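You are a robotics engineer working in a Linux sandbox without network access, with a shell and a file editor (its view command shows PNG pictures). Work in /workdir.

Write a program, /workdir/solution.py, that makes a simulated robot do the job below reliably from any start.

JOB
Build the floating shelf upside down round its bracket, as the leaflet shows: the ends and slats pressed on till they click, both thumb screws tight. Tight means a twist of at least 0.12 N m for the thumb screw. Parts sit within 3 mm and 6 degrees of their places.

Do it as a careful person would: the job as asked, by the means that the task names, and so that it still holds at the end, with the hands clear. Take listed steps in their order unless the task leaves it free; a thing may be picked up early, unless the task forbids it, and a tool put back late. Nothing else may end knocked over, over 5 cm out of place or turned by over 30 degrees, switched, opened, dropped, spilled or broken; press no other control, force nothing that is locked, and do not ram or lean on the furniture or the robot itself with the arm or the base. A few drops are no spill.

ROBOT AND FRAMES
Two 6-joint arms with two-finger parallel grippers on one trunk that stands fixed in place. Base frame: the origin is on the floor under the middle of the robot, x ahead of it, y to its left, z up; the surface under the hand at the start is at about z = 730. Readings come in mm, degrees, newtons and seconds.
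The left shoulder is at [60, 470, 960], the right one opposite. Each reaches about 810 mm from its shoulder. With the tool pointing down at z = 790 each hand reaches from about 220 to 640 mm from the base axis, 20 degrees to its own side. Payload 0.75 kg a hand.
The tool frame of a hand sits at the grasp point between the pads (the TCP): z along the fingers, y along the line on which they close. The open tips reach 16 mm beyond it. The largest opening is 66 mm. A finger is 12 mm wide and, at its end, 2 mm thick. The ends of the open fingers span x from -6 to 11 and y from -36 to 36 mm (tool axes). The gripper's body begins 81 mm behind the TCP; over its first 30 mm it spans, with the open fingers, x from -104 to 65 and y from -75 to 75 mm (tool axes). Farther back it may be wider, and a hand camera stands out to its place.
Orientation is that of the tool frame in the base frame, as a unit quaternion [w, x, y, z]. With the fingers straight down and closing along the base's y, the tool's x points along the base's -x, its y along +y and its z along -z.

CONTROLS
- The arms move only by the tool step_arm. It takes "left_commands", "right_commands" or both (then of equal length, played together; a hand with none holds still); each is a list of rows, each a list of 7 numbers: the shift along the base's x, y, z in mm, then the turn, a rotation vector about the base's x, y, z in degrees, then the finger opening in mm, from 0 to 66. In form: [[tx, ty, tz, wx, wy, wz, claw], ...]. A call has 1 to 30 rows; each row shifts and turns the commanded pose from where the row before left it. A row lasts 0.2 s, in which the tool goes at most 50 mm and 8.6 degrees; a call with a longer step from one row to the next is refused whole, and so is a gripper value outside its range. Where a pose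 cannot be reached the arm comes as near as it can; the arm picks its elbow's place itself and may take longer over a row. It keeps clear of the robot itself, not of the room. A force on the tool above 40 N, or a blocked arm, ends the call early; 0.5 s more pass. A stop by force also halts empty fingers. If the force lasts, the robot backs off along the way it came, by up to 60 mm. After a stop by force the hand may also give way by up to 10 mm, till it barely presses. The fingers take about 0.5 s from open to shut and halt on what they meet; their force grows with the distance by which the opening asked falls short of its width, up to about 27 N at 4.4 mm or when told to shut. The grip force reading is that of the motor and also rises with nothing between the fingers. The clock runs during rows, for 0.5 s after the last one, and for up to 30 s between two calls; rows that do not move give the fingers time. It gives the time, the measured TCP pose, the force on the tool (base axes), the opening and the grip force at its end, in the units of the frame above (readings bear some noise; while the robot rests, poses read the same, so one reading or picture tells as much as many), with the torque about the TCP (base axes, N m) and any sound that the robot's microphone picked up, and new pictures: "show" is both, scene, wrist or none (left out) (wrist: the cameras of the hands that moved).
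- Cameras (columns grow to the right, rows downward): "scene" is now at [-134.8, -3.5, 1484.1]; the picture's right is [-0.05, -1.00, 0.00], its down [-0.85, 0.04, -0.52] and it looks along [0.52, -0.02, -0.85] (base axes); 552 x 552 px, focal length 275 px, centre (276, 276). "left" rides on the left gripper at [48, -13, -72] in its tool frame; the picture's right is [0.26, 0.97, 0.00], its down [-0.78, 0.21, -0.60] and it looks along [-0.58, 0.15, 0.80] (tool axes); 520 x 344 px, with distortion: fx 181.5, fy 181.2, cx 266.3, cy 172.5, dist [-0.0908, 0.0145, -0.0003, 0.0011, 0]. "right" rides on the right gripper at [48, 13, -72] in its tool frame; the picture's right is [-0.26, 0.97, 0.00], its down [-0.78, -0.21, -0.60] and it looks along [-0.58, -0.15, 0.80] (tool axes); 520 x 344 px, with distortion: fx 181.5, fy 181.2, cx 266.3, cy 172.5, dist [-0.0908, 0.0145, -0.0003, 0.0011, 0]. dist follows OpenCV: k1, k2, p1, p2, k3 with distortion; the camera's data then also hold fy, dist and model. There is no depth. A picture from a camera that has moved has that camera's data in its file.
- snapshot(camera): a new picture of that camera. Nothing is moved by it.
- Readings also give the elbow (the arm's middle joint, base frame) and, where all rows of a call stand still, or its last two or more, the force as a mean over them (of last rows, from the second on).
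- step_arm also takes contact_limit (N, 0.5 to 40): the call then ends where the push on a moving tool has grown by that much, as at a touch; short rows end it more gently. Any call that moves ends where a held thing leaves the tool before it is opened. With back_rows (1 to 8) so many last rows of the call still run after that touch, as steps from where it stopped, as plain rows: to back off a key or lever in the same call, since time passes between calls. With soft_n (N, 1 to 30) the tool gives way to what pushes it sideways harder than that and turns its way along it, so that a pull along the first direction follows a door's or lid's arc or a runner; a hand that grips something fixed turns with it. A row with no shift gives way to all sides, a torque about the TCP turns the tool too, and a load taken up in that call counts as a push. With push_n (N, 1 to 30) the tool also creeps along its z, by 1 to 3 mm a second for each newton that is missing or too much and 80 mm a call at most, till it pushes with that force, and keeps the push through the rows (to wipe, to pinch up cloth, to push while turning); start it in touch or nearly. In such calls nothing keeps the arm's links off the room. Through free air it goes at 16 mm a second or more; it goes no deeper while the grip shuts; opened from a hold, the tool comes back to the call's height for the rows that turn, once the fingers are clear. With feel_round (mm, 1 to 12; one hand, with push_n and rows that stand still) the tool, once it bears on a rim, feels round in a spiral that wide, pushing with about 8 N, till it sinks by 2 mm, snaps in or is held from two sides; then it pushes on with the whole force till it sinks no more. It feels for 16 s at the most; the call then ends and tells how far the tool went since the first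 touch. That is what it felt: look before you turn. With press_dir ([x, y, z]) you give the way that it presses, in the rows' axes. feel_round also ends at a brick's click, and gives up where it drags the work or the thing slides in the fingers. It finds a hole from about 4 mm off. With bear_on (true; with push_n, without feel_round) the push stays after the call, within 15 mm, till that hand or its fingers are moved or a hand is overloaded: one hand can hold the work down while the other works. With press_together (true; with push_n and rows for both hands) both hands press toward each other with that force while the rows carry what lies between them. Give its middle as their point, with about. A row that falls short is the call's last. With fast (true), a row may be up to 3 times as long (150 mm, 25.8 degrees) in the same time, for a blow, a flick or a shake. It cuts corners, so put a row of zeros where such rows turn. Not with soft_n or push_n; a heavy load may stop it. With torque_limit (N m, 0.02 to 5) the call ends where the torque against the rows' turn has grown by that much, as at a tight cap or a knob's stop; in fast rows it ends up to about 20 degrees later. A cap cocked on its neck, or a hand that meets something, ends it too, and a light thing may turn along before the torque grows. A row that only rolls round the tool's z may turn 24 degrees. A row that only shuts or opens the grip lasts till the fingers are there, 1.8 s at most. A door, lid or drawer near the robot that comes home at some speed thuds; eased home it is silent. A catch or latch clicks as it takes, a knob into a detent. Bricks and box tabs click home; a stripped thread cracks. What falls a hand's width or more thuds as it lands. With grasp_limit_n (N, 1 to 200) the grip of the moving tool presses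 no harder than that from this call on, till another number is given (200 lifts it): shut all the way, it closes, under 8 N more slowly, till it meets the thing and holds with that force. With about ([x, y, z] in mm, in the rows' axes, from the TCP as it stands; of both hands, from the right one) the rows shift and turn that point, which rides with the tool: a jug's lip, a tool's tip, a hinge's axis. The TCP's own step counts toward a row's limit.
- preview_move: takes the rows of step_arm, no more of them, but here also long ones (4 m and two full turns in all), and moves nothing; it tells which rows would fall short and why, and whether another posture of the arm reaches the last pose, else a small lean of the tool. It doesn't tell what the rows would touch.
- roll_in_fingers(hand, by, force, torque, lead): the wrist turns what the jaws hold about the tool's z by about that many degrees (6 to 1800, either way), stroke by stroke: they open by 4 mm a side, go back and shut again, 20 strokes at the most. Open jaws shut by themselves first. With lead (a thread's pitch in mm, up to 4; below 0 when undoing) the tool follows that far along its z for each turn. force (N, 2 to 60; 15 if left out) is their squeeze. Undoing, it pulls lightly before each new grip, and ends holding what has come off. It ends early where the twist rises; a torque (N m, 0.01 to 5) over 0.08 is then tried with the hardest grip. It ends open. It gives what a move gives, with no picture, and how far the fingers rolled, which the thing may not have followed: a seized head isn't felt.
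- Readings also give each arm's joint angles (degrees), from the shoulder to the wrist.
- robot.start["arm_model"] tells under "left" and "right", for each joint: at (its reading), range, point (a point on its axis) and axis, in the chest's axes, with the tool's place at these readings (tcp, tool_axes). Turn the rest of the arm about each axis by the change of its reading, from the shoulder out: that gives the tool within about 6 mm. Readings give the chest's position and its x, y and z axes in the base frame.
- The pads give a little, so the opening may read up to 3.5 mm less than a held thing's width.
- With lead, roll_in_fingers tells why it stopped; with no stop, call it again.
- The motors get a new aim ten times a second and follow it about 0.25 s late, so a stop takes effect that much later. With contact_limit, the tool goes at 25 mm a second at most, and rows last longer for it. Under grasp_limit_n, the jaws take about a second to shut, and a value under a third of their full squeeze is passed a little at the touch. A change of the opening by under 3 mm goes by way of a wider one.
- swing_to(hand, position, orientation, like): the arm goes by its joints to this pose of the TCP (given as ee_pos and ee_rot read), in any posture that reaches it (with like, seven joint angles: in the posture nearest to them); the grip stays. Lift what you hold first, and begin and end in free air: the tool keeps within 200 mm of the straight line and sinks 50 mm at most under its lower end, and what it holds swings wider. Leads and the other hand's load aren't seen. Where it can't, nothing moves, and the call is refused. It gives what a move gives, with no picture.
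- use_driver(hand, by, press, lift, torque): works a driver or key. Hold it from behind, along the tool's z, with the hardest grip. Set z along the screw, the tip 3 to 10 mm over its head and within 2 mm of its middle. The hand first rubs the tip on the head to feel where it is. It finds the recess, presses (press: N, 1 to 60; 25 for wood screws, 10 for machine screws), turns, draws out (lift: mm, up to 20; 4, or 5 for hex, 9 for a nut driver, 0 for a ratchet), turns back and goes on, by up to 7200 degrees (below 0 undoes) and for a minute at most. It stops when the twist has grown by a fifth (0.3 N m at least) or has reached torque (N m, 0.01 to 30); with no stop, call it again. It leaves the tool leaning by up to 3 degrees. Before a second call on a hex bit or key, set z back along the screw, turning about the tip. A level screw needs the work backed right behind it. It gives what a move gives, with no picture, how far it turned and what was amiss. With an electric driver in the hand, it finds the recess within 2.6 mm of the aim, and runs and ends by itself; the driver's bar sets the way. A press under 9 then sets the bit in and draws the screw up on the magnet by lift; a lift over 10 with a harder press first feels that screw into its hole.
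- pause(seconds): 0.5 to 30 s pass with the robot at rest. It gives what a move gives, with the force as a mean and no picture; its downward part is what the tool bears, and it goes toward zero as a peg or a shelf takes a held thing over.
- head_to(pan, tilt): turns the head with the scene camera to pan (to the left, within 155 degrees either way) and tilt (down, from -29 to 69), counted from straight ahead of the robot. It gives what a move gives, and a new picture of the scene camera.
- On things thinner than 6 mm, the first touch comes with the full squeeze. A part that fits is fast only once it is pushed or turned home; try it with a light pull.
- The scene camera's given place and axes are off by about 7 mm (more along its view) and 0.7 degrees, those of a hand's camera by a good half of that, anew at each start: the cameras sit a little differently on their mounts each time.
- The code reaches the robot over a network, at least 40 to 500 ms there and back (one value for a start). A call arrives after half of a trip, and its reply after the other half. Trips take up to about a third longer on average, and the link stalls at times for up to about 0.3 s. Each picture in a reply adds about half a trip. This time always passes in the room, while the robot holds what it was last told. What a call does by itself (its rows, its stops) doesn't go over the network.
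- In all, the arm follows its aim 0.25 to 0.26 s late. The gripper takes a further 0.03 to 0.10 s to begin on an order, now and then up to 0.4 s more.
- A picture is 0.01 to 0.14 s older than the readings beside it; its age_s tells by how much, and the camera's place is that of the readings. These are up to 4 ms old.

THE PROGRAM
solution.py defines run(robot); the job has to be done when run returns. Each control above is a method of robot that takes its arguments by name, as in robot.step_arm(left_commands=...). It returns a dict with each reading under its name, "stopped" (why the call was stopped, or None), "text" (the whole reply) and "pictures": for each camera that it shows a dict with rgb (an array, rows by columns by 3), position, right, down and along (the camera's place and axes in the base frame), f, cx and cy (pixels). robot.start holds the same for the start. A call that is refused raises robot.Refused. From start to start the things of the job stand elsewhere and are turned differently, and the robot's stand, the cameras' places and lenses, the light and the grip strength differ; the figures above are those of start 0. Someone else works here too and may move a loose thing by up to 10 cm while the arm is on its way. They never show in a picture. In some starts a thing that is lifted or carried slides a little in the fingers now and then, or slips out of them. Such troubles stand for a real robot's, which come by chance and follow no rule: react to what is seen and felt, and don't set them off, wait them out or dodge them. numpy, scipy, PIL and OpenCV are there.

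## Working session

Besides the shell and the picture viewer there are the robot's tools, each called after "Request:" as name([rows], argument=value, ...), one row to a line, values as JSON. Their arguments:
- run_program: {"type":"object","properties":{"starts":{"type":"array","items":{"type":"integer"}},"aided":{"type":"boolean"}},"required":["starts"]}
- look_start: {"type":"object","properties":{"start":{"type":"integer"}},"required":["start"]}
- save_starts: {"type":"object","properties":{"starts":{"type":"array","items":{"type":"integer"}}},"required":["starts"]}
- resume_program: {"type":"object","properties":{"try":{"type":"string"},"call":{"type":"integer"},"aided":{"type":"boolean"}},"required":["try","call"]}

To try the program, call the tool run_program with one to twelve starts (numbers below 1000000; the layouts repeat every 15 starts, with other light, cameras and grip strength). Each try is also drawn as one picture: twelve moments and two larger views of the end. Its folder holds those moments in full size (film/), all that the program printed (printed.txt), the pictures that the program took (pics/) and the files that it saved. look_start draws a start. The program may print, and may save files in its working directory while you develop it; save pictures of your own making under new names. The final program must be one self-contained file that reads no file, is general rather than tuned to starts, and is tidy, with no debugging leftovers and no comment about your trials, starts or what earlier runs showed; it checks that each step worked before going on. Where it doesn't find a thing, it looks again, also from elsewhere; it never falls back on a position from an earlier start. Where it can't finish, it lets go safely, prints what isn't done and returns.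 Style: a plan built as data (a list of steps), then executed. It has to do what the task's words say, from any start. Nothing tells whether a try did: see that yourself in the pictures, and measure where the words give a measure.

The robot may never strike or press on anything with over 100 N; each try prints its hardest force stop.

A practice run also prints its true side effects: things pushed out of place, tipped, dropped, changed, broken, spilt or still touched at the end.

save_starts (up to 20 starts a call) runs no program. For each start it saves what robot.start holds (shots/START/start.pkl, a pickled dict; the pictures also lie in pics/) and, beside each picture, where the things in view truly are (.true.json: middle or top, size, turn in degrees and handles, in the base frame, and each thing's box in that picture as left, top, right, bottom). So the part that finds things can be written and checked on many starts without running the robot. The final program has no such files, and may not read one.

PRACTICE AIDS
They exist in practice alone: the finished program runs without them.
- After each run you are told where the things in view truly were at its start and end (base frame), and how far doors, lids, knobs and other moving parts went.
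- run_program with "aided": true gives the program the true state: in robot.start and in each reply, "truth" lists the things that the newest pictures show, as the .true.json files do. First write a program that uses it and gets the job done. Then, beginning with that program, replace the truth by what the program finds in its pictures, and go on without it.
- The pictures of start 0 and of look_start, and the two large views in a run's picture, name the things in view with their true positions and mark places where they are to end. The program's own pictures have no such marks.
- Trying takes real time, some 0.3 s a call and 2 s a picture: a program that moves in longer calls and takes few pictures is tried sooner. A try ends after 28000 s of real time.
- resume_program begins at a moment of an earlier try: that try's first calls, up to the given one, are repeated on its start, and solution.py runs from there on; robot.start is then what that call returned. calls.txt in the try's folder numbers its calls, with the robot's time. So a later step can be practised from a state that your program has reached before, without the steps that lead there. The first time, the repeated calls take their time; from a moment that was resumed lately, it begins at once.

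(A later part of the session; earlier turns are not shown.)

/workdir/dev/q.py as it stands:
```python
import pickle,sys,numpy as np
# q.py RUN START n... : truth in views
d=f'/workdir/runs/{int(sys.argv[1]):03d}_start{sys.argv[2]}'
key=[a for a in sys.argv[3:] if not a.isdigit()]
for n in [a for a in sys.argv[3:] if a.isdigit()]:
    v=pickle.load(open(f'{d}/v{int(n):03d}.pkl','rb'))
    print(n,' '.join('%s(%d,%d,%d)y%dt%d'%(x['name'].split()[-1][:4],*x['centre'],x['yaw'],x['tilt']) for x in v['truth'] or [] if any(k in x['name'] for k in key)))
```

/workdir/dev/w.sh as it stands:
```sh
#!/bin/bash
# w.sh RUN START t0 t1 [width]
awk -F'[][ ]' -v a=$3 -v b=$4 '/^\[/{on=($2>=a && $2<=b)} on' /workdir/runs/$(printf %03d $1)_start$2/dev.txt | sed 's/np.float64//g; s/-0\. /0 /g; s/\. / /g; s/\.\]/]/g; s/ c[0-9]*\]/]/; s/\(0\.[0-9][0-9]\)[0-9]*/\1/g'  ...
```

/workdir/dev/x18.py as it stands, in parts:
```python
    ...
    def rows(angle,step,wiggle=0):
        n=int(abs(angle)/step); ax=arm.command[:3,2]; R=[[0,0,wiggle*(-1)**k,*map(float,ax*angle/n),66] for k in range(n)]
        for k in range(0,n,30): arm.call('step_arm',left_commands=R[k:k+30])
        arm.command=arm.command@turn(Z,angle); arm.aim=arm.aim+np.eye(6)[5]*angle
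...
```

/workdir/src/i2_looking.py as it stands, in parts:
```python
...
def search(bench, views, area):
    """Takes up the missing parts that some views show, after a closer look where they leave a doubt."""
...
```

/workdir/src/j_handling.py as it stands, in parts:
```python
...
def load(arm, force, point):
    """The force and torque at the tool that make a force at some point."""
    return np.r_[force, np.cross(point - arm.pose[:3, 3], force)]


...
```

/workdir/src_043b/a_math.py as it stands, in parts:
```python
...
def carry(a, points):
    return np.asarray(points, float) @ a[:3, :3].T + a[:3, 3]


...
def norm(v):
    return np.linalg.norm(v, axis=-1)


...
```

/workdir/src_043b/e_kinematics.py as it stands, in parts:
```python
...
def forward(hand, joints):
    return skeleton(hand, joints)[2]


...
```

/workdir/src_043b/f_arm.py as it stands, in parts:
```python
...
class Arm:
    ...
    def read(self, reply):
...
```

View /workdir/pics/a.png

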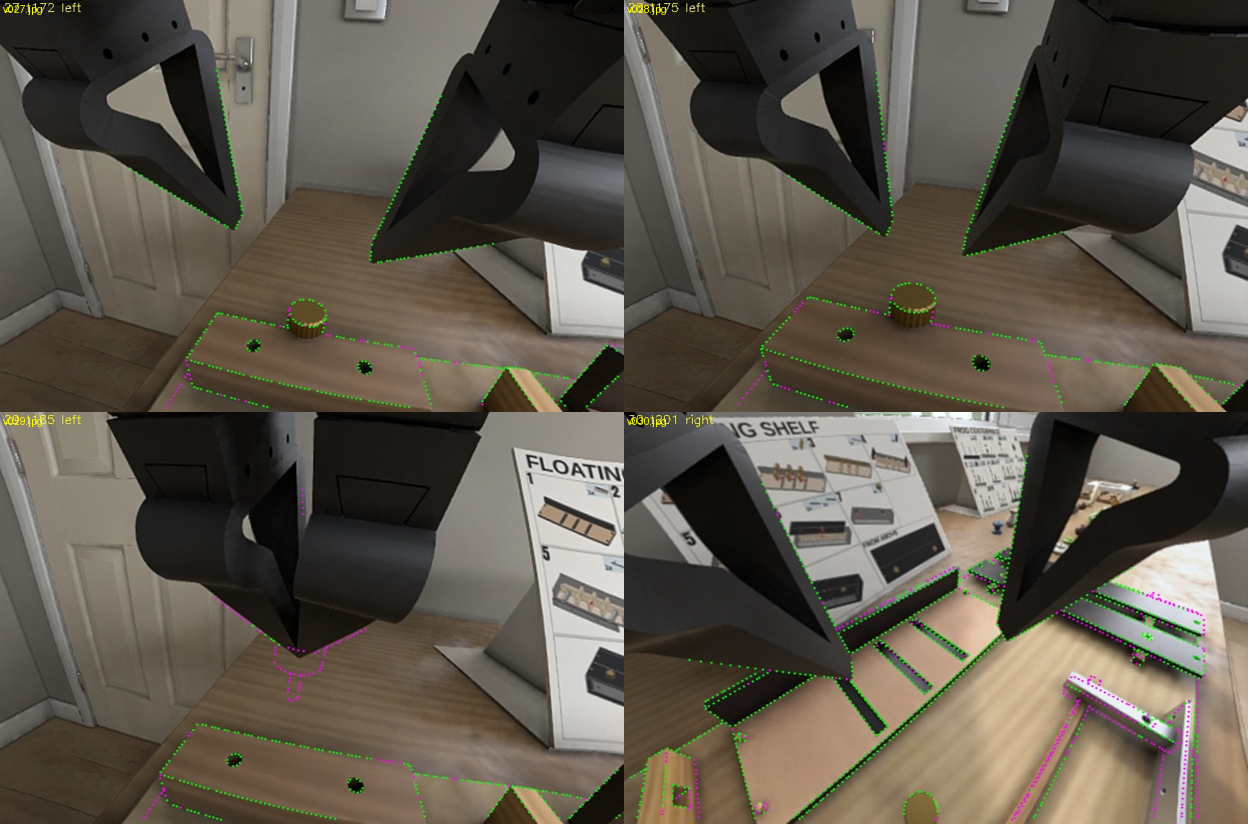

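```bash
cd /workdir; dev/w.sh 44 1008 1597 1860 190 | grep -v "stops so far"
```

```text
[1597]  look 234 r 0.1s [0 -0.3 -0.1 0 0 -0.2] P0.92/12 B0.67/338 
[1597] found drilled slat 0.88 [451.72 -290.93 767.14] 11.72
[1597] STEP set the drilled slat on its dowels
[1597] LEG drilled slat 2.99 right Stop [0 0 19 178 0 -28] [453.65 -23.32 781] -84.75
[1606]  look 235 r 0.1s [0.2 -0.1 0.5 0 0.2 0] P0.74/93 B0.58/293 drilled slat:0.93/120[0.7 0.4 0.1 -0.6 0.3 -0.3] E[-22.4 6.9 0.4] t11.3/12
[1610]  look 236 r 0.1s [0 -0.2 0.6 0.1 0 -0] P0.00/0 B0.67/325 drilled slat:0.87/120[-0.2 -0.2 0.2 0.1 -0.1 0.2] E[-22.3 6.6 0.5] t11.4/12
[1612]  look 237 r 0.1s [-0.2 0.1 0.2 0 0 0] P0.00/0 B0.68/305 drilled slat:0.85/129[0.2 0 0 0 -0.1 0] E[-22.2 6.8 0.5] t11.5/12
[1618] at drilled slat [0.75 0.35 -0.28 -0.07 0.05 0.02]
[1620] width 54.30 32.70
[1623]  look 238 r 0.1s [0.2 -0.3 -0.3 -0.1 0 -0.1] P0.00/0 B0.70/286 drilled slat:0.86/122[0 0 0.2 0.1 -0.2 -0.1] E[-21.9 6.6 0.1] t11.6/12
[1631]  look 239 r 0.2s [0 0 0.1 0 0.1 -0] P0.71/97 B0.86/102 panel:0.71/97[1.8 0.4 0 0 0 -0.8] E[-21.7 7.5 0] t0.0/0 drilled slat:0.83/122[0 -0.1 0 -0.1 0 -0.1] E[-22.2 5.5 1.1] t3.9/4
[1634]  look 240 r 0.2s [0 0.8 -0.5 0.1 0.1 -0] P0.76/111 B0.83/205 panel:0.76/111[-0.8 0.3 0 0 0 0.2] E[-22.5 7.7 0] t0.0/0 drilled slat:0.79/121[0.2 0.1 0.3 -0.1 -0.1 0] E[-22.9 5 1.5] t3.
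[1636]  look 241 r 0.2s [0 0.1 -0.1 0.2 0 -0] P0.76/99 B0.80/204 panel:0.76/99[0.1 -0.4 0 0 0 0.1] E[-22.4 7.3 0] t0.0/0 drilled slat:0.74/122[0 0 0 0.1 0 0] E[-22.7 4.3 1.5] t3.3/3
[1638]  look 242 r 0.2s [0.1 0.4 0.1 0 0 -0] P0.75/95 B0.82/201 panel:0.75/95[0.4 0.3 0 0 0 -0] E[-22 7.6 0] t0.0/0 drilled slat:0.71/120[0 0 -0.1 0 -0.1 0] E[-22.9 4.1 1.4] t3.7/3
[1640] hover [0 -0.5 8] [0.61 0.33 8.14]
[1642]  bear (0, 0) 2.50 [0.7 0.8 6.9 3.6 0.1 0.1] d(478,-26,790)y95t3
[1644]  bear [0.17 -1.03] 3 [0.7 0.9 6.8 3.6 0.2 0.1] d(478,-26,790)y95t3
[1646]  bear [0.73 -1.4] 3 [0.6 0.5 6.7 3.6 0.4 0] d(478,-26,790)y95t3
[1649]  bear [1.3 -1.76] 3 [0.7 0.2 6.6 3.8 0.3 -0] d(478,-26,790)y95t3
[1651]  bear [1.72 -2.04] 3 [0.9 0.3 6.4 3.8 0.3 -0] d(478,-26,790)y95t3
[1653]  bear [0.03 -0.94] 3 [0.8 -0.2 6.4 3.7 0.2 -0] d(477,-26,790)y95t3
[1655]  bear [0.76 -0.15] 2 [0.7 -0.2 6.4 3.7 0.2 0.1] d(477,-26,790)y95t3
[1660]  look 243 r 0.3s [0.2 0.4 -0.2 0 0 0] P0.79/112 B0.84/228 panel:0.79/112[-0.8 0 0 0 0 -0.1] E[-22.8 7.6 0] t0.0/0
[1660]  look 244 r 0.2s [0 0.1 -0.4 0.1 0 -0] P0.75/115 B0.83/229 panel:0.75/115[-0.3 0.3 0 0 0 -0.1] E[-24.2 20.7 0] t0.0/0
[1660]  look 245 r 0.2s [-0.1 0 -0.3 0.1 0 -0] P0.74/114 B0.83/228 drilled slat:0.55/129[0.3 0 -0.5 0 0.3 0] E[-25.3 16.6 -6.5] t0.3/0
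[1660] FINAL drilled slat [0.28 -0.05 -0.53 0.01 0.25 0.04] high 0.23 ((0.55), 129)
[1660] STEP press the drilled slat till it clicks
[1668]  look 246 r 0.2s [-0.2 -0.8 -0.7 0 0.1 -0] P0.53/30 B0.65/423 panel:0.53/30[0.5 -1 0 0 0 0.4] E[-23.8 19.6 0] t0.0/0
[1668]  look 247 r 0.2s [-0.2 -0.3 -0.1 0 0 0] P0.85/38 B0.72/403 panel:0.85/38[-0.4 0.2 0 0 0 0.2] E[-21.9 7 0] t0.0/0
[1675] press 5 [-0.23 1.33 6.63] s(533,-25,784)y-85t0 s(477,-26,790)y95t1 p(509,-27,763)y-85t0
[1677] press 9 [-0.03 1.23 6.52] s(533,-25,784)y-85t0 s(477,-26,790)y95t0 p(509,-27,763)y-85t0
[1678] press 14 [0.08 1.13 6.51] s(533,-25,784)y-85t0 s(478,-26,790)y95t0 p(509,-27,763)y-85t0
[1679] press 20 [0.48 1.13 6.4] s(533,-25,784)y-85t0 s(477,-27,789)y95t0 p(509,-27,763)y-85t0
[1684]  look 248 r 0.2s [0.1 0.1 0 0 0.1 -0.2] P0.92/29 B0.76/391 panel:0.92/29[0.1 -0.2 0 0 0 -0.2] E[-21.7 6.8 0] t0.0/0
[1697]  look 249 l 0.2s [-0.6 0.1 0.3 -0.2 0 0.1] P0.00/0 B0.70/259 panel:0.00/0[-2.1 -0.5 0 0 0 0.4] E[-23.8 6.2 0] t0.0/0
[1697]  look 250 l 0.2s [-0.4 0 0.4 0 0 -0] P0.00/0 B0.66/256 panel:0.00/0[-0.2 0 0 0 0 0] E[-25.1 10.7 0] t0.0/0
[1704] press 5 [0.92 -1.59 6.07] s(533,-25,784)y-85t0 s(477,-27,790)y95t1 p(509,-27,763)y-85t0
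[1705] press 9 [0.72 -1.49 5.98] s(533,-25,784)y-85t0 s(477,-27,790)y95t1 p(509,-27,763)y-85t0
[1706] press 14 [0.63 -1.39 5.78] s(533,-25,784)y-85t0 s(477,-26,789)y95t1 p(509,-27,763)y-85t0
[1708] press 20 [0.24 -1.09 5.69] s(533,-25,784)y-85t0 s(477,-26,789)y95t1 p(509,-27,763)y-85t0
[1713]  look 251 l 0.2s [-0.2 0.3 0.4 0 0 -0.1] P0.00/0 B0.64/266 panel:0.00/0[0.8 0.1 0 0 0 0] E[-24.3 10.9 0] t0.0/0
[1726]  look 252 r 0.2s [-0.4 -0.5 0 0 0.1 -0.2] P0.00/0 B0.67/479 panel:0.00/0[-1.5 0.5 0 0 0 1.3] E[-25.9 11.3 0] t0.0/0
[1726]  look 253 r 0.2s [0 -0.3 -0.1 0 0 -0] P0.88/6 B0.71/468 panel:0.88/6[0.2 0.3 0 0 0 -0.1] E[-21.7 7.3 0] t0.0/0
[1726]  look 254 r 0.1s [0 -0.1 -0.1 0 0 0] P0.87/6 B0.71/467 drilled slat:0.91/197[-3 0.1 6.1 -0.6 -0.3 0.4] E[-22.6 6.1 -0.4] t0.6/0
[1726] rub (150, 0, 6) [1.03 2.77 0] [-2.66 0.03 5.56 -0.57 -0.03 0.45] s(533,-25,784)y-85t0 s(477,-26,790)y95t0 p(509,-27,763)y-85t0
[1733] press 4 [-2.69 1.42 6.46] s(533,-25,784)y-85t0 s(477,-26,790)y95t0 p(509,-27,763)y-85t0
[1735] press 4 [-1.65 1.49 6.07] s(533,-25,784)y-85t0 s(477,-26,790)y95t0 p(509,-27,763)y-85t0
[1737] press 4 [-1.72 1.37 6.19] s(533,-25,784)y-85t0 s(477,-26,790)y95t0 p(509,-27,763)y-85t0
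[1740] press 4 [-2.31 -3.11 1.03] s(533,-25,784)y-85t0 s(477,-30,785)y95t0 p(509,-27,763)y-85t0
[1741] press 5 [-1.29 -2.52 0.84] s(533,-25,784)y-85t0 s(477,-30,785)y95t0 p(509,-27,763)y-85t0
[1743] press 9 [-1.27 -2.53 0.54] s(533,-25,784)y-85t0 s(477,-30,784)y95t0 p(509,-27,763)y-85t0
[1748]  look 255 r 0.2s [0 -0.1 -0.2 0 0.1 0] P0.00/0 B0.70/478 panel:0.00/0[0 -0.6 0 0 0 0.4] E[-22.4 6.6 0] t0.0/0
[1748] STEP put the right thumb screw in
[1748] LEG thumb screw 5.97 left Stop [0 -1 38 83 144 -11] [444.43 86.16 773] 5.37
[1760]  look 256 l 0.1s [0 -0.2 -0.3 0 -0.1 0.1] P0.56/135 B0.86/155 thumb screw:0.82/31[1.1 -0.3 0.1 -2.5 -0.7 0.5] E[-19 6.9 0.3] t4.0/0
[1763]  look 257 l 0.2s [0.4 -0.3 -0.2 0 0 0] P0.63/105 B0.54/234 thumb screw:0.82/35[-0.4 0.1 -0.1 0 0.1 0] E[-19.2 7.3 0.2] t3.9/0
[1765]  look 258 l 0.1s [-0.1 0.2 -0.1 0 -0.1 -0] P0.66/97 B0.54/165 thumb screw:0.80/44[-0.3 -0.2 0 -0.1 0 0] E[-19.6 7.3 0.2] t3.9/0
[1770] at thumb screw [-1.36 0.9 0.11 -0.08 -0.07 0.35]
[1771] width 20.90 33.20
[1774]  look 259 l 0.2s [0.3 -0.2 -0.1 0 0.1 0] P0.70/96 B0.55/166 thumb screw:0.85/42[0.2 0 0.3 -0.1 0.1 -0] E[-20.9 7.5 -0.3] t4.0/1
[1777]  look 260 l 0.3s [0.6 -0.4 -0.1 -0.1 0 -0.1] P0.67/184 B0.51/266 panel:0.67/184[0 0.3 0 0 0 0.1] E[-22.7 6.6 0] t0.0/0 thumb screw:0.86/43[0.1 -0.1 0 -0.3 -0.1 0] E[-22 6.5 -0.5] t0.4
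[1780]  look 261 l 0.3s [0.5 0 0.1 -0.1 0 -0] P0.67/184 B0.55/268 panel:0.67/184[0 0.6 0 0 0 0] E[-22.8 7.2 0] t0.0/0 thumb screw:0.88/44[0.1 -0.1 0.1 -0.3 -0.2 -0] E[-22 6.8 -0.1] t0.5/3
[1782]  look 262 l 0.2s [0.2 0.1 -0.1 -0.1 0 0] P0.67/184 B0.54/267 panel:0.67/184[-0.2 0.1 0 0 0 -0.1] E[-23 7.3 0] t0.0/0 thumb screw:0.87/45[0 0 0.1 0 -0.1 0] E[-22.2 7.9 -0.7] t0.3/2
[1784] hover [0 0 3] [0.75 -0.15 2.46]
[1786]  bear [0 0] 1.50 [0.7 0.4 0.5 -0.1 -0.1 0] t(468,80,803)y-139t2 t(660,238,743)y7t42
[1788]  bear [0 0] 1.50 [-0.6 -0.1 -2.7 0.1 0.3 0] t(467,81,800)y-139t2 t(660,238,743)y7t42
[1790]  bear [0 0] 1.50 [-0.1 -0.9 -7.3 0.3 0.3 0.1] t(467,81,796)y-139t2 t(660,238,743)y7t42
[1791]  look 263 l 0.2s [0.2 0.1 0.4 -0.1 0 -0] P0.71/184 B0.51/231 thumb screw:0.92/39[0.1 0 0 -0.1 -0.3 -0] E[-21.7 6.8 -0.7] t0.5/2
[1795]  bear (0, 0) 1 [-0.5 0.1 -14.5 -0.1 0 0.1] t(467,80,789)y-139t0 t(660,238,743)y7t42
[1801]  look 264 l 0.2s [0.6 -0.1 -0.2 0.1 -0.2 -0] P0.65/194 B0.62/251 panel:0.65/194[-0.4 0.4 0 0 0 0.2] E[-23.4 7.5 0] t0.0/0
[1801]  look 265 l 0.1s [-0.2 0.1 -0.5 0 -0.1 -0] P0.65/193 B0.60/253 thumb screw:0.78/42[0.1 0 0.8 1.3 0.4 0] E[-22.3 7.7 -1.7] t1.3/0
[1801] FINAL thumb screw [0.1 -0.01 0.8 1.27 0.38 0] high 1.05 ((0.77), 42)
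[1801] LEG thumb screw 3.02 right Stop [-2 -3 38 -73 126 25] [461.59 -131.28 787] 34.48
[1811]  look 266 r 0.2s [-0.3 0.6 1.1 0 -0.1 0] P0.48/279 B0.64/264 thumb screw:0.82/26[-0.5 -0.9 1 0.9 -1.1 -0.4] E[-22.7 5.8 -0.8] t2.3/0
[1814]  look 267 r 0.1s [0 0 0.3 0.1 0 0] P0.80/146 B0.82/132 thumb screw:0.72/41[0 0.9 0.1 0 -0.1 -0] E[-22.6 6.4 -0.6] t2.3/0
[1816]  look 268 r 0.1s [-0.2 0.2 0.1 0 0 0.1] P0.77/142 B0.78/113 thumb screw:0.69/47[-0.2 0.2 0.1 0 0 0] E[-22.8 6.4 -0.5] t2.3/0
[1822] at thumb screw [-0.49 0.57 0 0.01 0 0.15]
[1823] width 21.10 32.90
[1825]  look 269 r 0.2s [0.1 -0.5 0.3 -0.1 -0.1 0.2] P0.24/150 B0.74/119 thumb screw:0.53/34[0.2 0.3 0.3 0 -0.3 0] E[-22.8 5.1 -0.7] t3.0/0
[1827] TROUBLE put the right thumb screw in the right arm was stopped: stopped in row 3 (right hand): the arm was blocked; the commanded pose is now the measured one 
[1834]  look 270 r 0.1s [0.3 0.2 0.3 0 0 0.1] P0.32/166 B0.80/128 thumb screw:0.54/40[1.6 2.9 -0.6 6.3 -3.6 -0.1] E[-22.6 6.5 -0.9] t3.6/2
[1836]  look 271 r 0.3s [-0.1 -0.1 0.1 0.1 0 0.1] P0.33/155 B0.64/137 panel:0.33/155[2.1 0.2 0 0 0 -2.5] E[-18.1 3.5 -37] t0.0/13 thumb screw:0.47/47[0.7 1.1 -1.5 4.3 -2 -0.1] E[-21.6 5 -0.4
[1836] TROUBLE2 the right arm does not reach 
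[1848] STEP make sure of the panel's place
[1855]  look 272 r 0.1s [0 -0.3 -0.4 -0.1 0.1 -0] P0.20/82 B0.66/352  ABS:thum1
[1860]  look 273 r 0.1s [0.2 -0.5 -0.1 0 0 -0.1] P0.57/204 B0.64/372  ABS:thum1
```

```bash
cd /workdir; dev/w.sh 44 1008 1860 2280 170 | grep -v "stops so far" | awk 'NR<95'; for n in 265 268 269 270 271 273 280 286 287 289; do python dev/q.py 44 1008 $n screw panel bracket; done
```

```text
[1860]  look 273 r 0.1s [0.2 -0.5 -0.1 0 0 -0.1] P0.57/204 B0.64/372  ABS:thum1
[1864]  look 274 r 0.1s [-0.1 0.5 -0.5 0 0.1 0] P0.32/120 B0.64/208  ABS:thum2
[1864] confirm [0.29 0.31 0.33 0.34 0.38 0.37 0.68 0.67 0.27 0.24 0.27 0.19 0.17]
[1864] ABSENT thumb screw
[1864] STEP make sure of the panel's place
[1873]  look 275 r 0.1s [0.6 -0.3 0 0 0 -0.1] P0.75/212 B0.64/342 
[1876]  look 276 r 0.1s [0 0.2 0.3 0.1 0 0] P0.80/211 B0.62/381 
[1879]  look 277 r 0.2s [-0.4 0.4 -0.9 0 0.2 0.2] P0.84/117 B0.76/205 
[1879] confirm [0.27 0.31 0.32 0.36 0.35 0.38 0.67 0.32 0.27 0.3 0.28 0.21 0.23]
[1879] STEP find the parts
[1890]  look 278 l 0.1s [0.6 -0.3 -0.5 0 0 -0.1] P0.79/167 B0.65/253 
[1895]  look 279 l 0.1s [0.3 0 -0.8 0.1 0 0] P0.78/68 B0.65/283 
[1902]  look 280 l 0.1s [0.1 -0.4 -0.6 0.1 0 -0] P0.61/132 B0.53/244 
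[1906]  look 281 l 0.1s [0.1 -0.4 -0.5 -0.1 0 -0.1] P0.51/193 B0.62/202 
[1910]  look 282 l 0.1s [0.1 -0.2 -0.4 0.2 0 -0.1] P0.75/169 B0.64/219 
[1918]  look 283 l 0.1s [-0.1 0.2 -0.2 0.2 0.1 -0.2] P0.71/152 B0.63/269 
[1918] screw [439.81 98.48 802] [((0.74), 0, 'panel')]
[1918] STEP put the right thumb screw in
[1918] LEG thumb screw 3.02 right Stop [2 -2 38 -146 60 50] [462.04 -120.38 787] -144.29
[1931]  look 284 r 0.2s [-0.1 0.8 -0.3 0.2 -0.2 0.2] P0.80/266 B0.71/285 thumb screw:0.76/25[-0.2 -0.2 0 0 0 -0.3] E[-22.1 5 -1.2] t0.0/0
[1934]  look 285 r 0.1s [0.3 -0.3 0.3 0.1 0 0.1] P0.80/158 B0.90/120 thumb screw:0.68/40[-0.4 0.1 0 0 0 0] E[-21.3 6 -1.2] t0.0/0
[1936]  look 286 r 0.1s [-0.1 0 0 0 0 0] P0.77/151 B0.85/71 thumb screw:0.67/48[0.3 -0.1 0 0 0 0] E[-21.3 5.7 -1.2] t0.0/0
[1942] at thumb screw [-0.05 0.39 -0.02 -0.01 0.01 0.37]
[1943] width 21.30 33.10
[1945]  look 287 r 0.1s [0.1 -0.3 0.4 0 0 0] P0.37/188 B0.73/87 thumb screw:0.63/34[-0.4 0.5 0.5 0.5 0.5 -0] E[-22 6.1 -1.1] t4.8/0
[1947] TROUBLE put the right thumb screw in the right arm was stopped: stopped in row 3 (right hand): the arm was blocked; the commanded pose is now the measured one 
[1953]  look 288 r 0.2s [0.4 -0.2 0.6 0 -0.1 0.1] P0.23/207 B0.66/98 thumb screw:0.54/43[-2.1 2.3 0.1 5.5 5.9 0.1] E[-21.2 5.7 -0.9] t1.6/3
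[1959]  look 289 r 0.2s [-0.3 -0.1 -0.5 0.1 0 -0] P0.82/155 B0.81/119 panel:0.82/155[-3.1 0.9 0 0 0 -0.7] E[-19 -18.3 0] t0.0/0 thumb screw:0.40/51[-0.4 0.3 -0.9 2.3 2.4 
[1959] TROUBLE2 the right arm does not reach 
[1972] STEP make sure of the panel's place
[1979]  look 290 r 0.1s [0.5 -0.4 -0.4 0 -0.1 -0.1] P0.67/206 B0.63/370 
[1982]  look 291 r 0.1s [-0.2 0.2 -0.5 0.1 0.1 0] P0.72/178 B0.63/271  ABS:thum1
[1988]  look 292 r 0.1s [0.2 0 -0.7 0 0.1 -0] P0.61/135 B0.68/344  ABS:thum2
[1988] confirm [0.32 0.35 0.37 0.4 0.38 0.39 0.38 0.71 0.71 0.29 0.29 0.25 0.23]
[1988] ABSENT thumb screw
[1988] STEP make sure of the panel's place
[2002]  look 293 l 0.1s [0.3 -0.4 -0.3 0 -0.1 -0.2] P0.80/214 B0.58/300 
[2008]  look 294 l 0.1s [0 -0.5 -0.2 0.2 0 -0.1] P0.71/74 B0.60/327 
[2014]  look 295 l 0.1s [0 -0.1 -0.8 -0.1 0 -0.1] P0.56/113 B0.52/260 
[2014] confirm [0.21 0.22 0.26 0.3 0.28 0.67 0.67 0.67 0.3 0.29 0.22 0.19 0.18]
[2014] STEP find the parts
[2021]  look 296 l 0.2s [0.3 0 0 0 0 -0.1] P0.75/126 B0.61/318 
[2026]  look 297 l 0.1s [-0.1 -0.2 -0.5 0.1 0 0] P0.78/65 B0.68/271 
[2033]  look 298 l 0.1s [0.4 -0.2 -0.6 0 0 0.1] P0.56/173 B0.54/220 
[2038]  look 299 l 0.1s [0.4 -0.4 0 0 0 -0.2] P0.73/155 B0.51/257 
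[2042]  look 300 l 0.1s [-0.2 0 -0.4 0.1 0 0.1] P0.84/68 B0.66/252 
[2049]  look 301 l 0.1s [-0.3 -0.3 -0.3 0 0.1 -0] P0.70/139 B0.54/263 
[2049] screw [436.04 123.75 790] [((0.21), 0, 'panel')]
[2052]  look 302 l 0.1s [0.3 -0.2 -0.3 0 0 -0] P0.79/125 B0.53/303 
[2056]  look 303 l 0.2s [0.3 0.5 0.1 0 -0.2 0.1] P0.72/251 B0.68/310 
[2061]  look 304 l 0.1s [0.2 0 -0.3 0.1 0.1 0] P0.85/69 B0.64/317 
[2061] screw [441.04 43.75 796] [((0.74), 4, None), ((0.73), 4, None), ((0.74), 4, None), ((0.73), 5, None)]
[2061] STEP put the right thumb screw in
[2061] LEG thumb screw 4.08 right Stop [0 -2 40 -127 97 32] [455.81 -95.37 787] -24.58
[2073]  look 305 r 0.1s [-0.1 0.1 0.6 0.1 0.1 0.1] P0.75/200 B0.60/319 thumb screw:0.76/19[0.5 -1 0.1 -0.8 0.3 0.3] E[-22.1 5.7 -21] t4.0/180
[2076]  look 306 r 0.2s [-0.1 0.2 -0.1 0 -0.1 0.1] P0.77/231 B0.79/149 thumb screw:0.87/29[-0.2 0.4 0.1 0 0 -0] E[-21.7 5.9 -20.9] t4.0/180
[2078]  look 307 r 0.2s [0.2 -0.2 0.3 0.1 0 -0] P0.75/232 B0.73/71 thumb screw:0.81/33[-0.2 0 0 0 0 -0] E[-21.7 6.2 -20.9] t4.0/180
[2084] at thumb screw [-0.43 0.18 -0.39 0.1 -0.01 0.24]
[2085] width 21.30 33.10
[2088]  look 308 r 0.2s [0.1 0.2 0 0 0 -0] P0.78/204 B0.77/110 thumb screw:0.56/47[0.4 -0.9 1.6 -2.2 -0.8 0.1] E[-21.9 5.8 -19.6] t1.2/179
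[2091]  look 309 r 0.2s [0.1 0.6 -0.5 0.1 0 -0] P0.66/215 B0.82/214 panel:0.66/215[-0.3 0.3 0 0 0 -0.2] E[-21.7 6.4 0] t0.0/0 thumb screw:0.49/48[0.2 -0.4 -0.3 -0.5 -0.1 
[2094]  look 310 r 0.4s [0.3 0.5 0.3 0.1 0 0] P0.69/237 B0.81/213 panel:0.69/237[-0.9 -0.5 0 0 0 0.3] E[-22.5 5.8 0] t0.0/0 thumb screw:0.50/46[0 -0.2 -0.1 -0.5 -0.1 -0] 
[2097]  look 311 r 0.3s [0.1 0.3 0 0 0 -0] P0.70/235 B0.88/213 panel:0.70/235[0.7 -0.4 0 0 0 -0.4] E[-21.8 5.5 0] t0.0/0 thumb screw:0.56/47[0.1 -0.3 -0.1 -0.6 -0.3 -0] E
[2099] hover [0 0 3] [0.9 1.58 4.95]
[2101]  bear [0 0] 1.50 [-0.7 -1.2 1.5 0 0 0] t(478,-102,823)y-141t180 t(660,238,743)y7t42
[2103]  bear [0 0] 1.50 [-0.9 -1.5 -0.3 0 0.1 0.1] t(478,-102,821)y-141t180 t(660,238,743)y7t42
[2105]  bear [0 0] 1.50 [-0.2 -0.8 -1.4 0.1 0 -0] t(478,-102,820)y-141t180 t(660,238,743)y7t42
[2107]  bear [0 0] 1.50 [0.3 -0.6 -2.1 0.2 -0.1 -0] t(479,-102,819)y-141t180 t(660,238,743)y7t42
[2108]  bear [0.4 -0.69] 1.50 [-0.5 -0.8 -5.1 0 0 0] t(478,-102,816)y-141t180 t(660,238,743)y7t42
[2110]  look 312 r 0.2s [0.3 0.3 0.1 0 0.1 0] P0.63/247 B0.85/171 thumb screw:0.60/38[0.1 -0.1 -0.1 -0.3 -0.2 0] E[-22.9 5.8 -19.4] t0.3/180
[2115]  bear (0, 0) 1 [0.2 -0.5 -17.2 0 -0.1 0.2] t(479,-102,805)y-141t179 t(660,238,743)y7t42
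[2120]  look 313 r 0.3s [0 0.2 -0.5 0.1 0.1 -0] P0.66/240 B0.86/203 panel:0.66/240[-0.6 0.3 0 0 0 0.1] E[-22.5 5.9 0] t0.0/0 ABS:thum1
[2120]  look 314 r 0.2s [-0.2 0 -0.3 0.1 0 -0] P0.69/236 B0.86/204 thumb screw:0.69/32[-0.1 0.1 -4.6 -1.7 -1 0] E[-23.8 5.8 -21.2] t1.9/180
[2120] FINAL thumb screw [-0.09 0.11 -4.65 -1.67 -0.97 0] high -4.28 ((0.68), 32)
[2120] STEP tighten the right thumb screw
[2126]  look 315 r 0.2s [-0.6 0 0.3 0 0 -0.2] P0.00/0 B0.66/196 panel:0.00/0[-0.3 -0.1 0 0 0 0.2] E[-22.6 5.5 0] t0.0/0
[2126]  look 316 r 0.1s [-0.1 0.1 0 0 0 -0.1] P0.00/0 B0.66/197 thumb screw:0.71/28[0 0 -0.1 0 0 0] E[-23.9 4.7 -21.2] t0.0/180
[2126] depth 20.71 ((0.71), 28) s(479,-101,803)y-141t180 s(660,238,743)y7t42 p(499,11,763)y-84t0
[2129]  look 317 r 0.2s [-0.5 -0.1 0.2 0 0 0] P0.00/0 B0.76/132 panel:0.00/0[0.6 0.2 0 0 0 -0.2] E[-22.3 5.6 0] t0.0/0
[2129]  look 318 r 0.2s [-0.2 -0.1 0.2 0 0 0] P0.00/0 B0.78/135 thumb screw:0.73/37[0 0 0.2 0 0 0] E[-23.8 5 -21] t0.0/180
[2129] depth 20.48 ((0.72), 37) s(479,-101,803)y-141t180 p(499,11,763)y-84t0
[2137] grip [0.7 -1.11 0.8 -0.01 0.39 -0.18]
[2145]  look 319 r 0.2s [0 0 -0.5 -0.1 0 -0] P0.00/0 B0.75/125 panel:0.00/0[-0.4 -0.4 0 0 0 0.8] E[-22.8 5.2 0] t0.0/0
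[2145]  look 320 r 0.1s [-0.1 0 0 0 0 -0] P0.00/0 B0.78/121 thumb screw:0.67/51[0 0 -3.1 0 0 0] E[-22.8 5.4 -19.6] t0.0/180
[2145] depth 19.12 ((0.66), 51) s(479,-102,803)y-142t180 p(499,11,763)y-84t0
[2145]  look 321 r 0.2s [-0.1 0 0.1 0 0 -0] P0.00/0 B0.77/124 panel:0.00/0[-0.1 0 0 0 0 0] E[-23 5.2 0] t0.0/0
[2145]  look 322 r 0.2s [-0.1 0 0 0 0 -0] P0.00/0 B0.78/121 thumb screw:0.66/52[0 0 -0.3 0 0 0] E[-23.1 5.4 -19.9] t0.0/180
[2145] depth 19.42 ((0.66), 52) s(479,-102,803)y-142t180 p(499,11,763)y-84t0
[2154] grip [-1.06 -0.23 0.94 0.1 -0.22 0.02]
[2165] stroke False 159.79 [0.02 0.01 -0.01] 21.30
[2171]  look 323 r 0.2s [-1.3 -0.4 0.8 0.2 -0.1 -0.1] P0.00/0 B0.78/118 panel:0.00/0[0.9 1 0 0 0 -1] E[-22.3 6.4 0] t0.0/0
[2171]  look 324 r 0.1s [-0.4 -0.1 0.2 0 0 -0] P0.00/0 B0.77/119 thumb screw:0.66/53[0 0 -0.1 0 0 0] E[-22.6 6 -20.1] t0.0/180
[2171] depth 19.56 ((0.66), 53) s(477,-101,803)y-101t180 p(499,11,763)y-84t0
[2175] grip [-0.64 0.75 0.95 -0.13 -0.13 0.07]
265 brac(503,-27,764)y-85t0 scre(467,80,789)y-139t0 scre(660,238,743)y7t42 pane(509,-27,763)y-85t0
268 brac(503,-27,764)y-85t0 scre(467,80,789)y-139t0 scre(660,238,743)y7t42 pane(509,-27,763)y-85t0
269 brac(498,-33,766)y-82t1 scre(457,72,791)y-139t0 scre(660,238,743)y7t42 pane(504,-33,764)y-82t1
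270 brac(492,-40,771)y-80t2 scre(446,62,800)y-139t2 scre(660,238,743)y7t42 pane(498,-39,770)y-79t2
271 brac(500,-23,802)y-84t13 scre(463,75,850)y-142t13 scre(660,238,743)y7t42 pane(506,-23,800)y-84t13
273 brac(499,-16,764)y-84t0 scre(461,92,789)y-141t0 scre(660,238,743)y7t42 pane(505,-14,763)y-84t0
280 brac(499,-16,764)y-84t0 scre(461,92,789)y-141t0 scre(660,238,743)y7t42 pane(505,-14,763)y-84t0
286 brac(499,-16,764)y-84t0 scre(461,92,789)y-141t0 scre(660,238,743)y7t42 pane(505,-14,763)y-84t0
287 brac(494,-24,764)y-81t0 scre(451,81,789)y-141t0 scre(660,238,743)y7t42 pane(500,-23,763)y-81t0
289 brac(493,9,764)y-85t0 scre(457,88,850)y-140t16 scre(660,238,743)y7t42 pane(499,11,763)y-84t0
```

```bash
cd /workdir; export OMP_NUM_THREADS=1; cat > /tmp/c1.py <<'EOF'
exec(open('/workdir/dev/lib.py').read())
CL=pickle.load(open('runs/044_start1008/cl.pkl','rb'))
for i,c in enumerate(CL):
    if c[8] and 'blocked' in c[8]:
        for k in range(i-3,i+3):
            h,ctl,o,q0,q1,aim,w,held,st,F=CL[k]; rows=np.array(o.get(h+'_commands',[[0]*7]))
            print(k,h,len(rows),rows[:,:6].sum(0).round(1),rows[-1,6],'q',q0.round(1),'->',q1.round(1),'aim',aim.round(1),'d',(forward(h,q1)-forward(h,q0))[:3,3].round(1),held,F,st and st[:50])
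        print()
EOF
python /tmp/c1.py; cat src/e_kinematics.py
```

```text
682 right 1 [-0.5 -0.9 -1.6 -0.2  0.2  0. ] 37.4 q [ 50.8  55.3  57.9  19.3  29.5 -30.4] -> [ 50.8  55.4  58.   19.4  29.6 -30.2] aim [ 50.6  56.5  58.4  19.6  29.6 -30.6] d [-0.9 -1.2 -3.2] None [-4.0, -3.3, 1.6] None
683 right 2 [0. 0. 0. 0. 0. 0.] 0.0 q [ 50.8  55.4  58.   19.4  29.6 -30.2] -> [ 50.7  55.5  58.2  19.6  29.4 -30.6] aim [ 50.7  56.5  58.4  19.6  29.6 -30.5] d [ 0.5 -1.  -1.3] None [0.9, 0.2, 5.2] None
684 right 9 [ 3.2  3.2 89.   2.  -1.8 -0.1] 0.0 q [ 50.7  55.5  58.2  19.6  29.4 -30.6] -> [ 50.9  54.9  56.7  15.8  36.5 -26.5] aim [ 50.7  49.1  56.2  15.9  36.1 -26.3] d [-9.3 -8.1  2.3] thumb screw [7.0, 9.2, -18.8] None
685 right 14 [  19.6 -225.1   10.7   -4.1   -2.2   28.7] 0.0 q [ 50.9  54.9  56.7  15.8  36.5 -26.5] -> [ 50.9  54.7  56.4  15.8  39.3 -26.6] aim [ 25.2  35.2  86.6  43.8  55.  -95.8] d [-5.  -3.8 -0.9] thumb screw [-1.7, -2.3, -3.4] stopped in row 3 (right hand): the arm was blocked
686 left 3 [0. 0. 0. 0. 0. 0.] 66.0 q [  5.  -23.2 131.6   0.8  69.9   5.3] -> [  5.  -23.1 131.6   0.8  69.9   5.3] aim [  4.9 -23.9 131.7   0.9  69.7   5.2] d [0.1 0.  0.1] None [-1.9, 0.9, -0.8] None
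687 left 1 [0 0 0 0 0 0] 0 q [  5.  -23.1 131.6   0.8  69.9   5.3] -> [  5.5 -23.2 131.6   0.8  69.9   5.8] aim [  4.9 -23.9 131.7   0.9  69.7   5.2] d [-0.3  2.   0.1] None [-1.8, -0.9, -0.2] None

720 right 1 [ 1.1  0.2  1.3  0.  -0.1  0.1] 37.4 q [55.6 57.5 53.  -6.7 32.4  7.7] -> [55.5 57.6 52.9 -6.4 32.5  7.3] aim [55.3 58.6 52.7 -6.3 32.5  6.9] d [ 1.3 -0.9 -0.4] None [-5.7, -7.2, 3.0] None
721 right 2 [0. 0. 0. 0. 0. 0.] 0.0 q [55.5 57.6 52.9 -6.4 32.5  7.3] -> [55.4 57.7 52.6 -6.  32.9  6.5] aim [55.3 58.6 52.7 -6.3 32.5  7. ] d [-0.1 -0.2 -0.8] None [-4.1, -3.5, 2.9] None
722 right 9 [ 0.8  2.1 86.2  1.6 -1.1  0.2] 0.0 q [55.4 57.7 52.6 -6.  32.9  6.5] -> [55.6 57.3 51.1 -4.9 40.3  5.3] aim [55.4 51.7 50.1 -5.1 40.1  5.5] d [-9.4 -9.7  0.4] thumb screw [8.6, 14.2, -17.8] None
723 right 12 [  21.  -217.4   15.3    2.    -0.1  -59.7] 0.0 q [55.6 57.3 51.1 -4.9 40.3  5.3] -> [55.5 56.9 51.5 -5.3 41.7  6.1] aim [ 50.5  33.3  89.6 -45.8  47.8  86. ] d [-1.1 -5.2  0.3] thumb screw [-6.7, -10.6, -0.3] stopped in row 3 (right hand): the arm was blocked
724 left 3 [0. 0. 0. 0. 0. 0.] 66.0 q [  5.2 -23.  131.5   0.4  69.8   6.4] -> [  5.2 -23.  131.5   0.4  69.8   6.4] aim [  5.  -23.7 131.5   0.5  69.9   6.3] d [ 0.1 -0.  -0. ] None [-0.9, 0.1, -1.2] None
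725 left 1 [0 0 0 0 0 0] 0 q [  5.2 -23.  131.5   0.4  69.8   6.4] -> [  5.3 -23.  131.5   0.4  69.9   6.3] aim [  5.  -23.7 131.5   0.5  69.9   6.3] d [-0.1  0.6  0.2] None [0.8, 0.0, -0.8] None

# ---------------------------------------------------------------- the arms' geometry

SIDES = {"left": 1, "right": -1}
UPPER_ARM, FOREARM, HAND = np.array([59.7, 0, 300.0]), 300.0, 199.7
EASY_LOW, EASY_HIGH = np.array([-120, -60, 33, -150, 14, -165]), np.array([120, 66, 160, 150, 119, 165])
DOWN = pose(np.diag([-1.0, 1, -1]))


def shoulder(hand):
    return np.array([60.0, 470.0 * SIDES[hand], 960.0])


def skeleton(hand, joints):
    """A point on each joint's axis, those axes, and the tool's pose."""
    axes, frames, frame = [], [], np.eye(3)
    for axis, angle in zip((Z, Y, Y, Z, Y, Z), joints):
        frame = frame @ rotation_of(axis * angle)
        axes.append(frame @ axis)
        frames.append(frame)
    base = shoulder(hand)
    elbow = base + frames[1] @ UPPER_ARM
    wrist = elbow + frames[2][:, 2] * FOREARM
    return np.array([base, base, elbow, wrist, wrist, wrist]), np.array(axes), pose(frame, wrist + frame[:, 2] * HAND)


def forward(hand, joints):
    return skeleton(hand, joints)[2]


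def solve(hand, tool, near=None):
    """The joint angles for a tool pose or a stack of them, NaN where it is out of reach.

    With near, they are in the posture that is nearest to those angles.
    """
    wrist = tool[..., :3, 3] - tool[..., :3, 2] * HAND - shoulder(hand)
    span, upper = norm(wrist), norm(UPPER_ARM)
    span = np.where((span > 50) & (span < upper + FOREARM), span, np.nan)
    waist = np.arctan2(wrist[..., 1], wrist[..., 0])
    slope = np.arctan2(norm(wrist[..., :2]), wrist[..., 2])
    first = slope - np.arccos((upper ** 2 + span ** 2 - FOREARM ** 2) / (2 * upper * span))
    second = slope + np.arccos((FOREARM ** 2 + span ** 2 - upper ** 2) / (2 * FOREARM * span))
    first = first - np.arctan2(UPPER_ARM[0], UPPER_ARM[2])
    across = np.stack([-np.sin(waist), np.cos(waist), 0 * waist], -1)
    along = np.stack([np.sin(second) * np.cos(waist), np.sin(second) * np.sin(waist), np.cos(second)], -1)
    rest = np.stack([np.cross(across, along), across, along], -2) @ tool[..., :3, :3]
    joints = np.degrees(np.stack([waist, first, second - first, np.arctan2(rest[..., 1, 2], rest[..., 0, 2]),
                                  np.arccos(rest[..., 2, 2].clip(-1, 1)),
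                                  np.arctan2(rest[..., 2, 1], -rest[..., 2, 0])], -1))
    if near is None:
        return joints
    both = np.array([joints, joints * (1, 1, 1, 1, -1, 1) + (0, 0, 0, 180, 0, 180)])
    both = near + (both - near + 180) % 360 - 180
    return both[norm(both - near).argmin()]


def jacobian(hand, joints):
    """The tool's shift and turn, along the base's axes, for one degree of each joint."""
    points, axes, tool = skeleton(hand, joints)
    return np.r_[np.radians(np.cross(axes, tool[:3, 3] - points)).T, axes.T]
```

```bash
cd /workdir; export OMP_NUM_THREADS=1; cat > dev/bush.py <<'EOF'
exec(open('/workdir/dev/lib.py').read())
import re
for d in sorted(glob.glob('runs/04[0-9]_start*')+glob.glob('runs/05[0-9]_start*')):
    if not os.path.exists(d+'/dev.txt'): continue
    L=open(d+'/dev.txt').read().split('\n')
    for i,l in enumerate(L):
        if 'LEG thumb screw' in l:
            j=next((k for k in range(i,min(i+12,len(L))) if '] width' in L[k]),None)
            if j is None: continue
            ns=[int(re.search(r'look (\d+)',x)[1]) for x in (L[j-2],*[x for x in L[j+1:j+3] if ' look ' in x][:1]) if ' look ' in x]
            if len(ns)<2: continue
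            D=[pickle.load(open(f'{d}/v{n:03d}.pkl','rb')) for n in ns]
            S=[[x for x in e['truth'] if 'screw' in x['name']] for e in D]
            if not S[0] or not S[1]: continue
            me=[carry(P,(0,0,15.5)) for nm,P,on in D[1]['parts'] if on=='arm']
            a,b=[min(s,key=lambda x:norm((np.array(x['centre'])-me[0])[:2])) for s in S]
            if a['centre'][2]>780:
                P=[next(((x['centre'],x['yaw']) for x in e['truth'] if 'panel' in x['name']),None) for e in D]
                print(d[5:],ns,D[0]['hand'],D[0]['joints'].round(),a['centre'],a['yaw'],a['tilt'],'->',b['centre'],b['yaw'],b['tilt'],P)
EOF
python dev/bush.py
```

```text
042_start37 [225, 226] right [50. 55. 48.  0. 46. -2.] [499.0, 47.0, 789.0] 72.0 0 -> [497.0, 47.0, 840.0] 72.0 2 [([518.0, -66.0, 763.0], -97.0), ([515.0, -69.0, 763.0], -95.0)]
043_start37 [300, 301] right [51. 49. 58.  5. 43. -8.] [464.0, 44.0, 789.0] 114.0 0 -> [461.0, 45.0, 841.0] 114.0 1 [([493.0, -67.0, 763.0], -92.0), ([489.0, -69.0, 763.0], -90.0)]
044_start1014 [250, 251] right [ 43.  37.  78.  -6.  81. 164.] [403.0, -167.0, 803.0] 63.0 0 -> [401.0, -167.0, 859.0] 63.0 1 [([441.0, -65.0, 763.0], -91.0), ([441.0, -65.0, 763.0], -91.0)]
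044_start1014 [296, 297] left [-58.  34.  93.  53.  34. -65.] [426.0, 47.0, 799.0] -174.0 96 -> [427.0, 50.0, 857.0] -174.0 96 [([438.0, -64.0, 763.0], -93.0), ([438.0, -64.0, 763.0], -93.0)]
044_start38 [465, 466] right [ 43.  38.  76.   7.  48. -36.] [463.0, -76.0, 789.0] 30.0 0 -> [464.0, -74.0, 843.0] 30.0 1 [([492.0, -187.0, 763.0], -92.0), ([490.0, -187.0, 763.0], -91.0)]
044_start51 [186, 187] right [54. 51. 56. -9. 44.  9.] [468.0, 48.0, 789.0] 27.0 0 -> [469.0, 50.0, 848.0] 27.0 0 [([497.0, -63.0, 763.0], -92.0), ([497.0, -63.0, 763.0], -92.0)]
```

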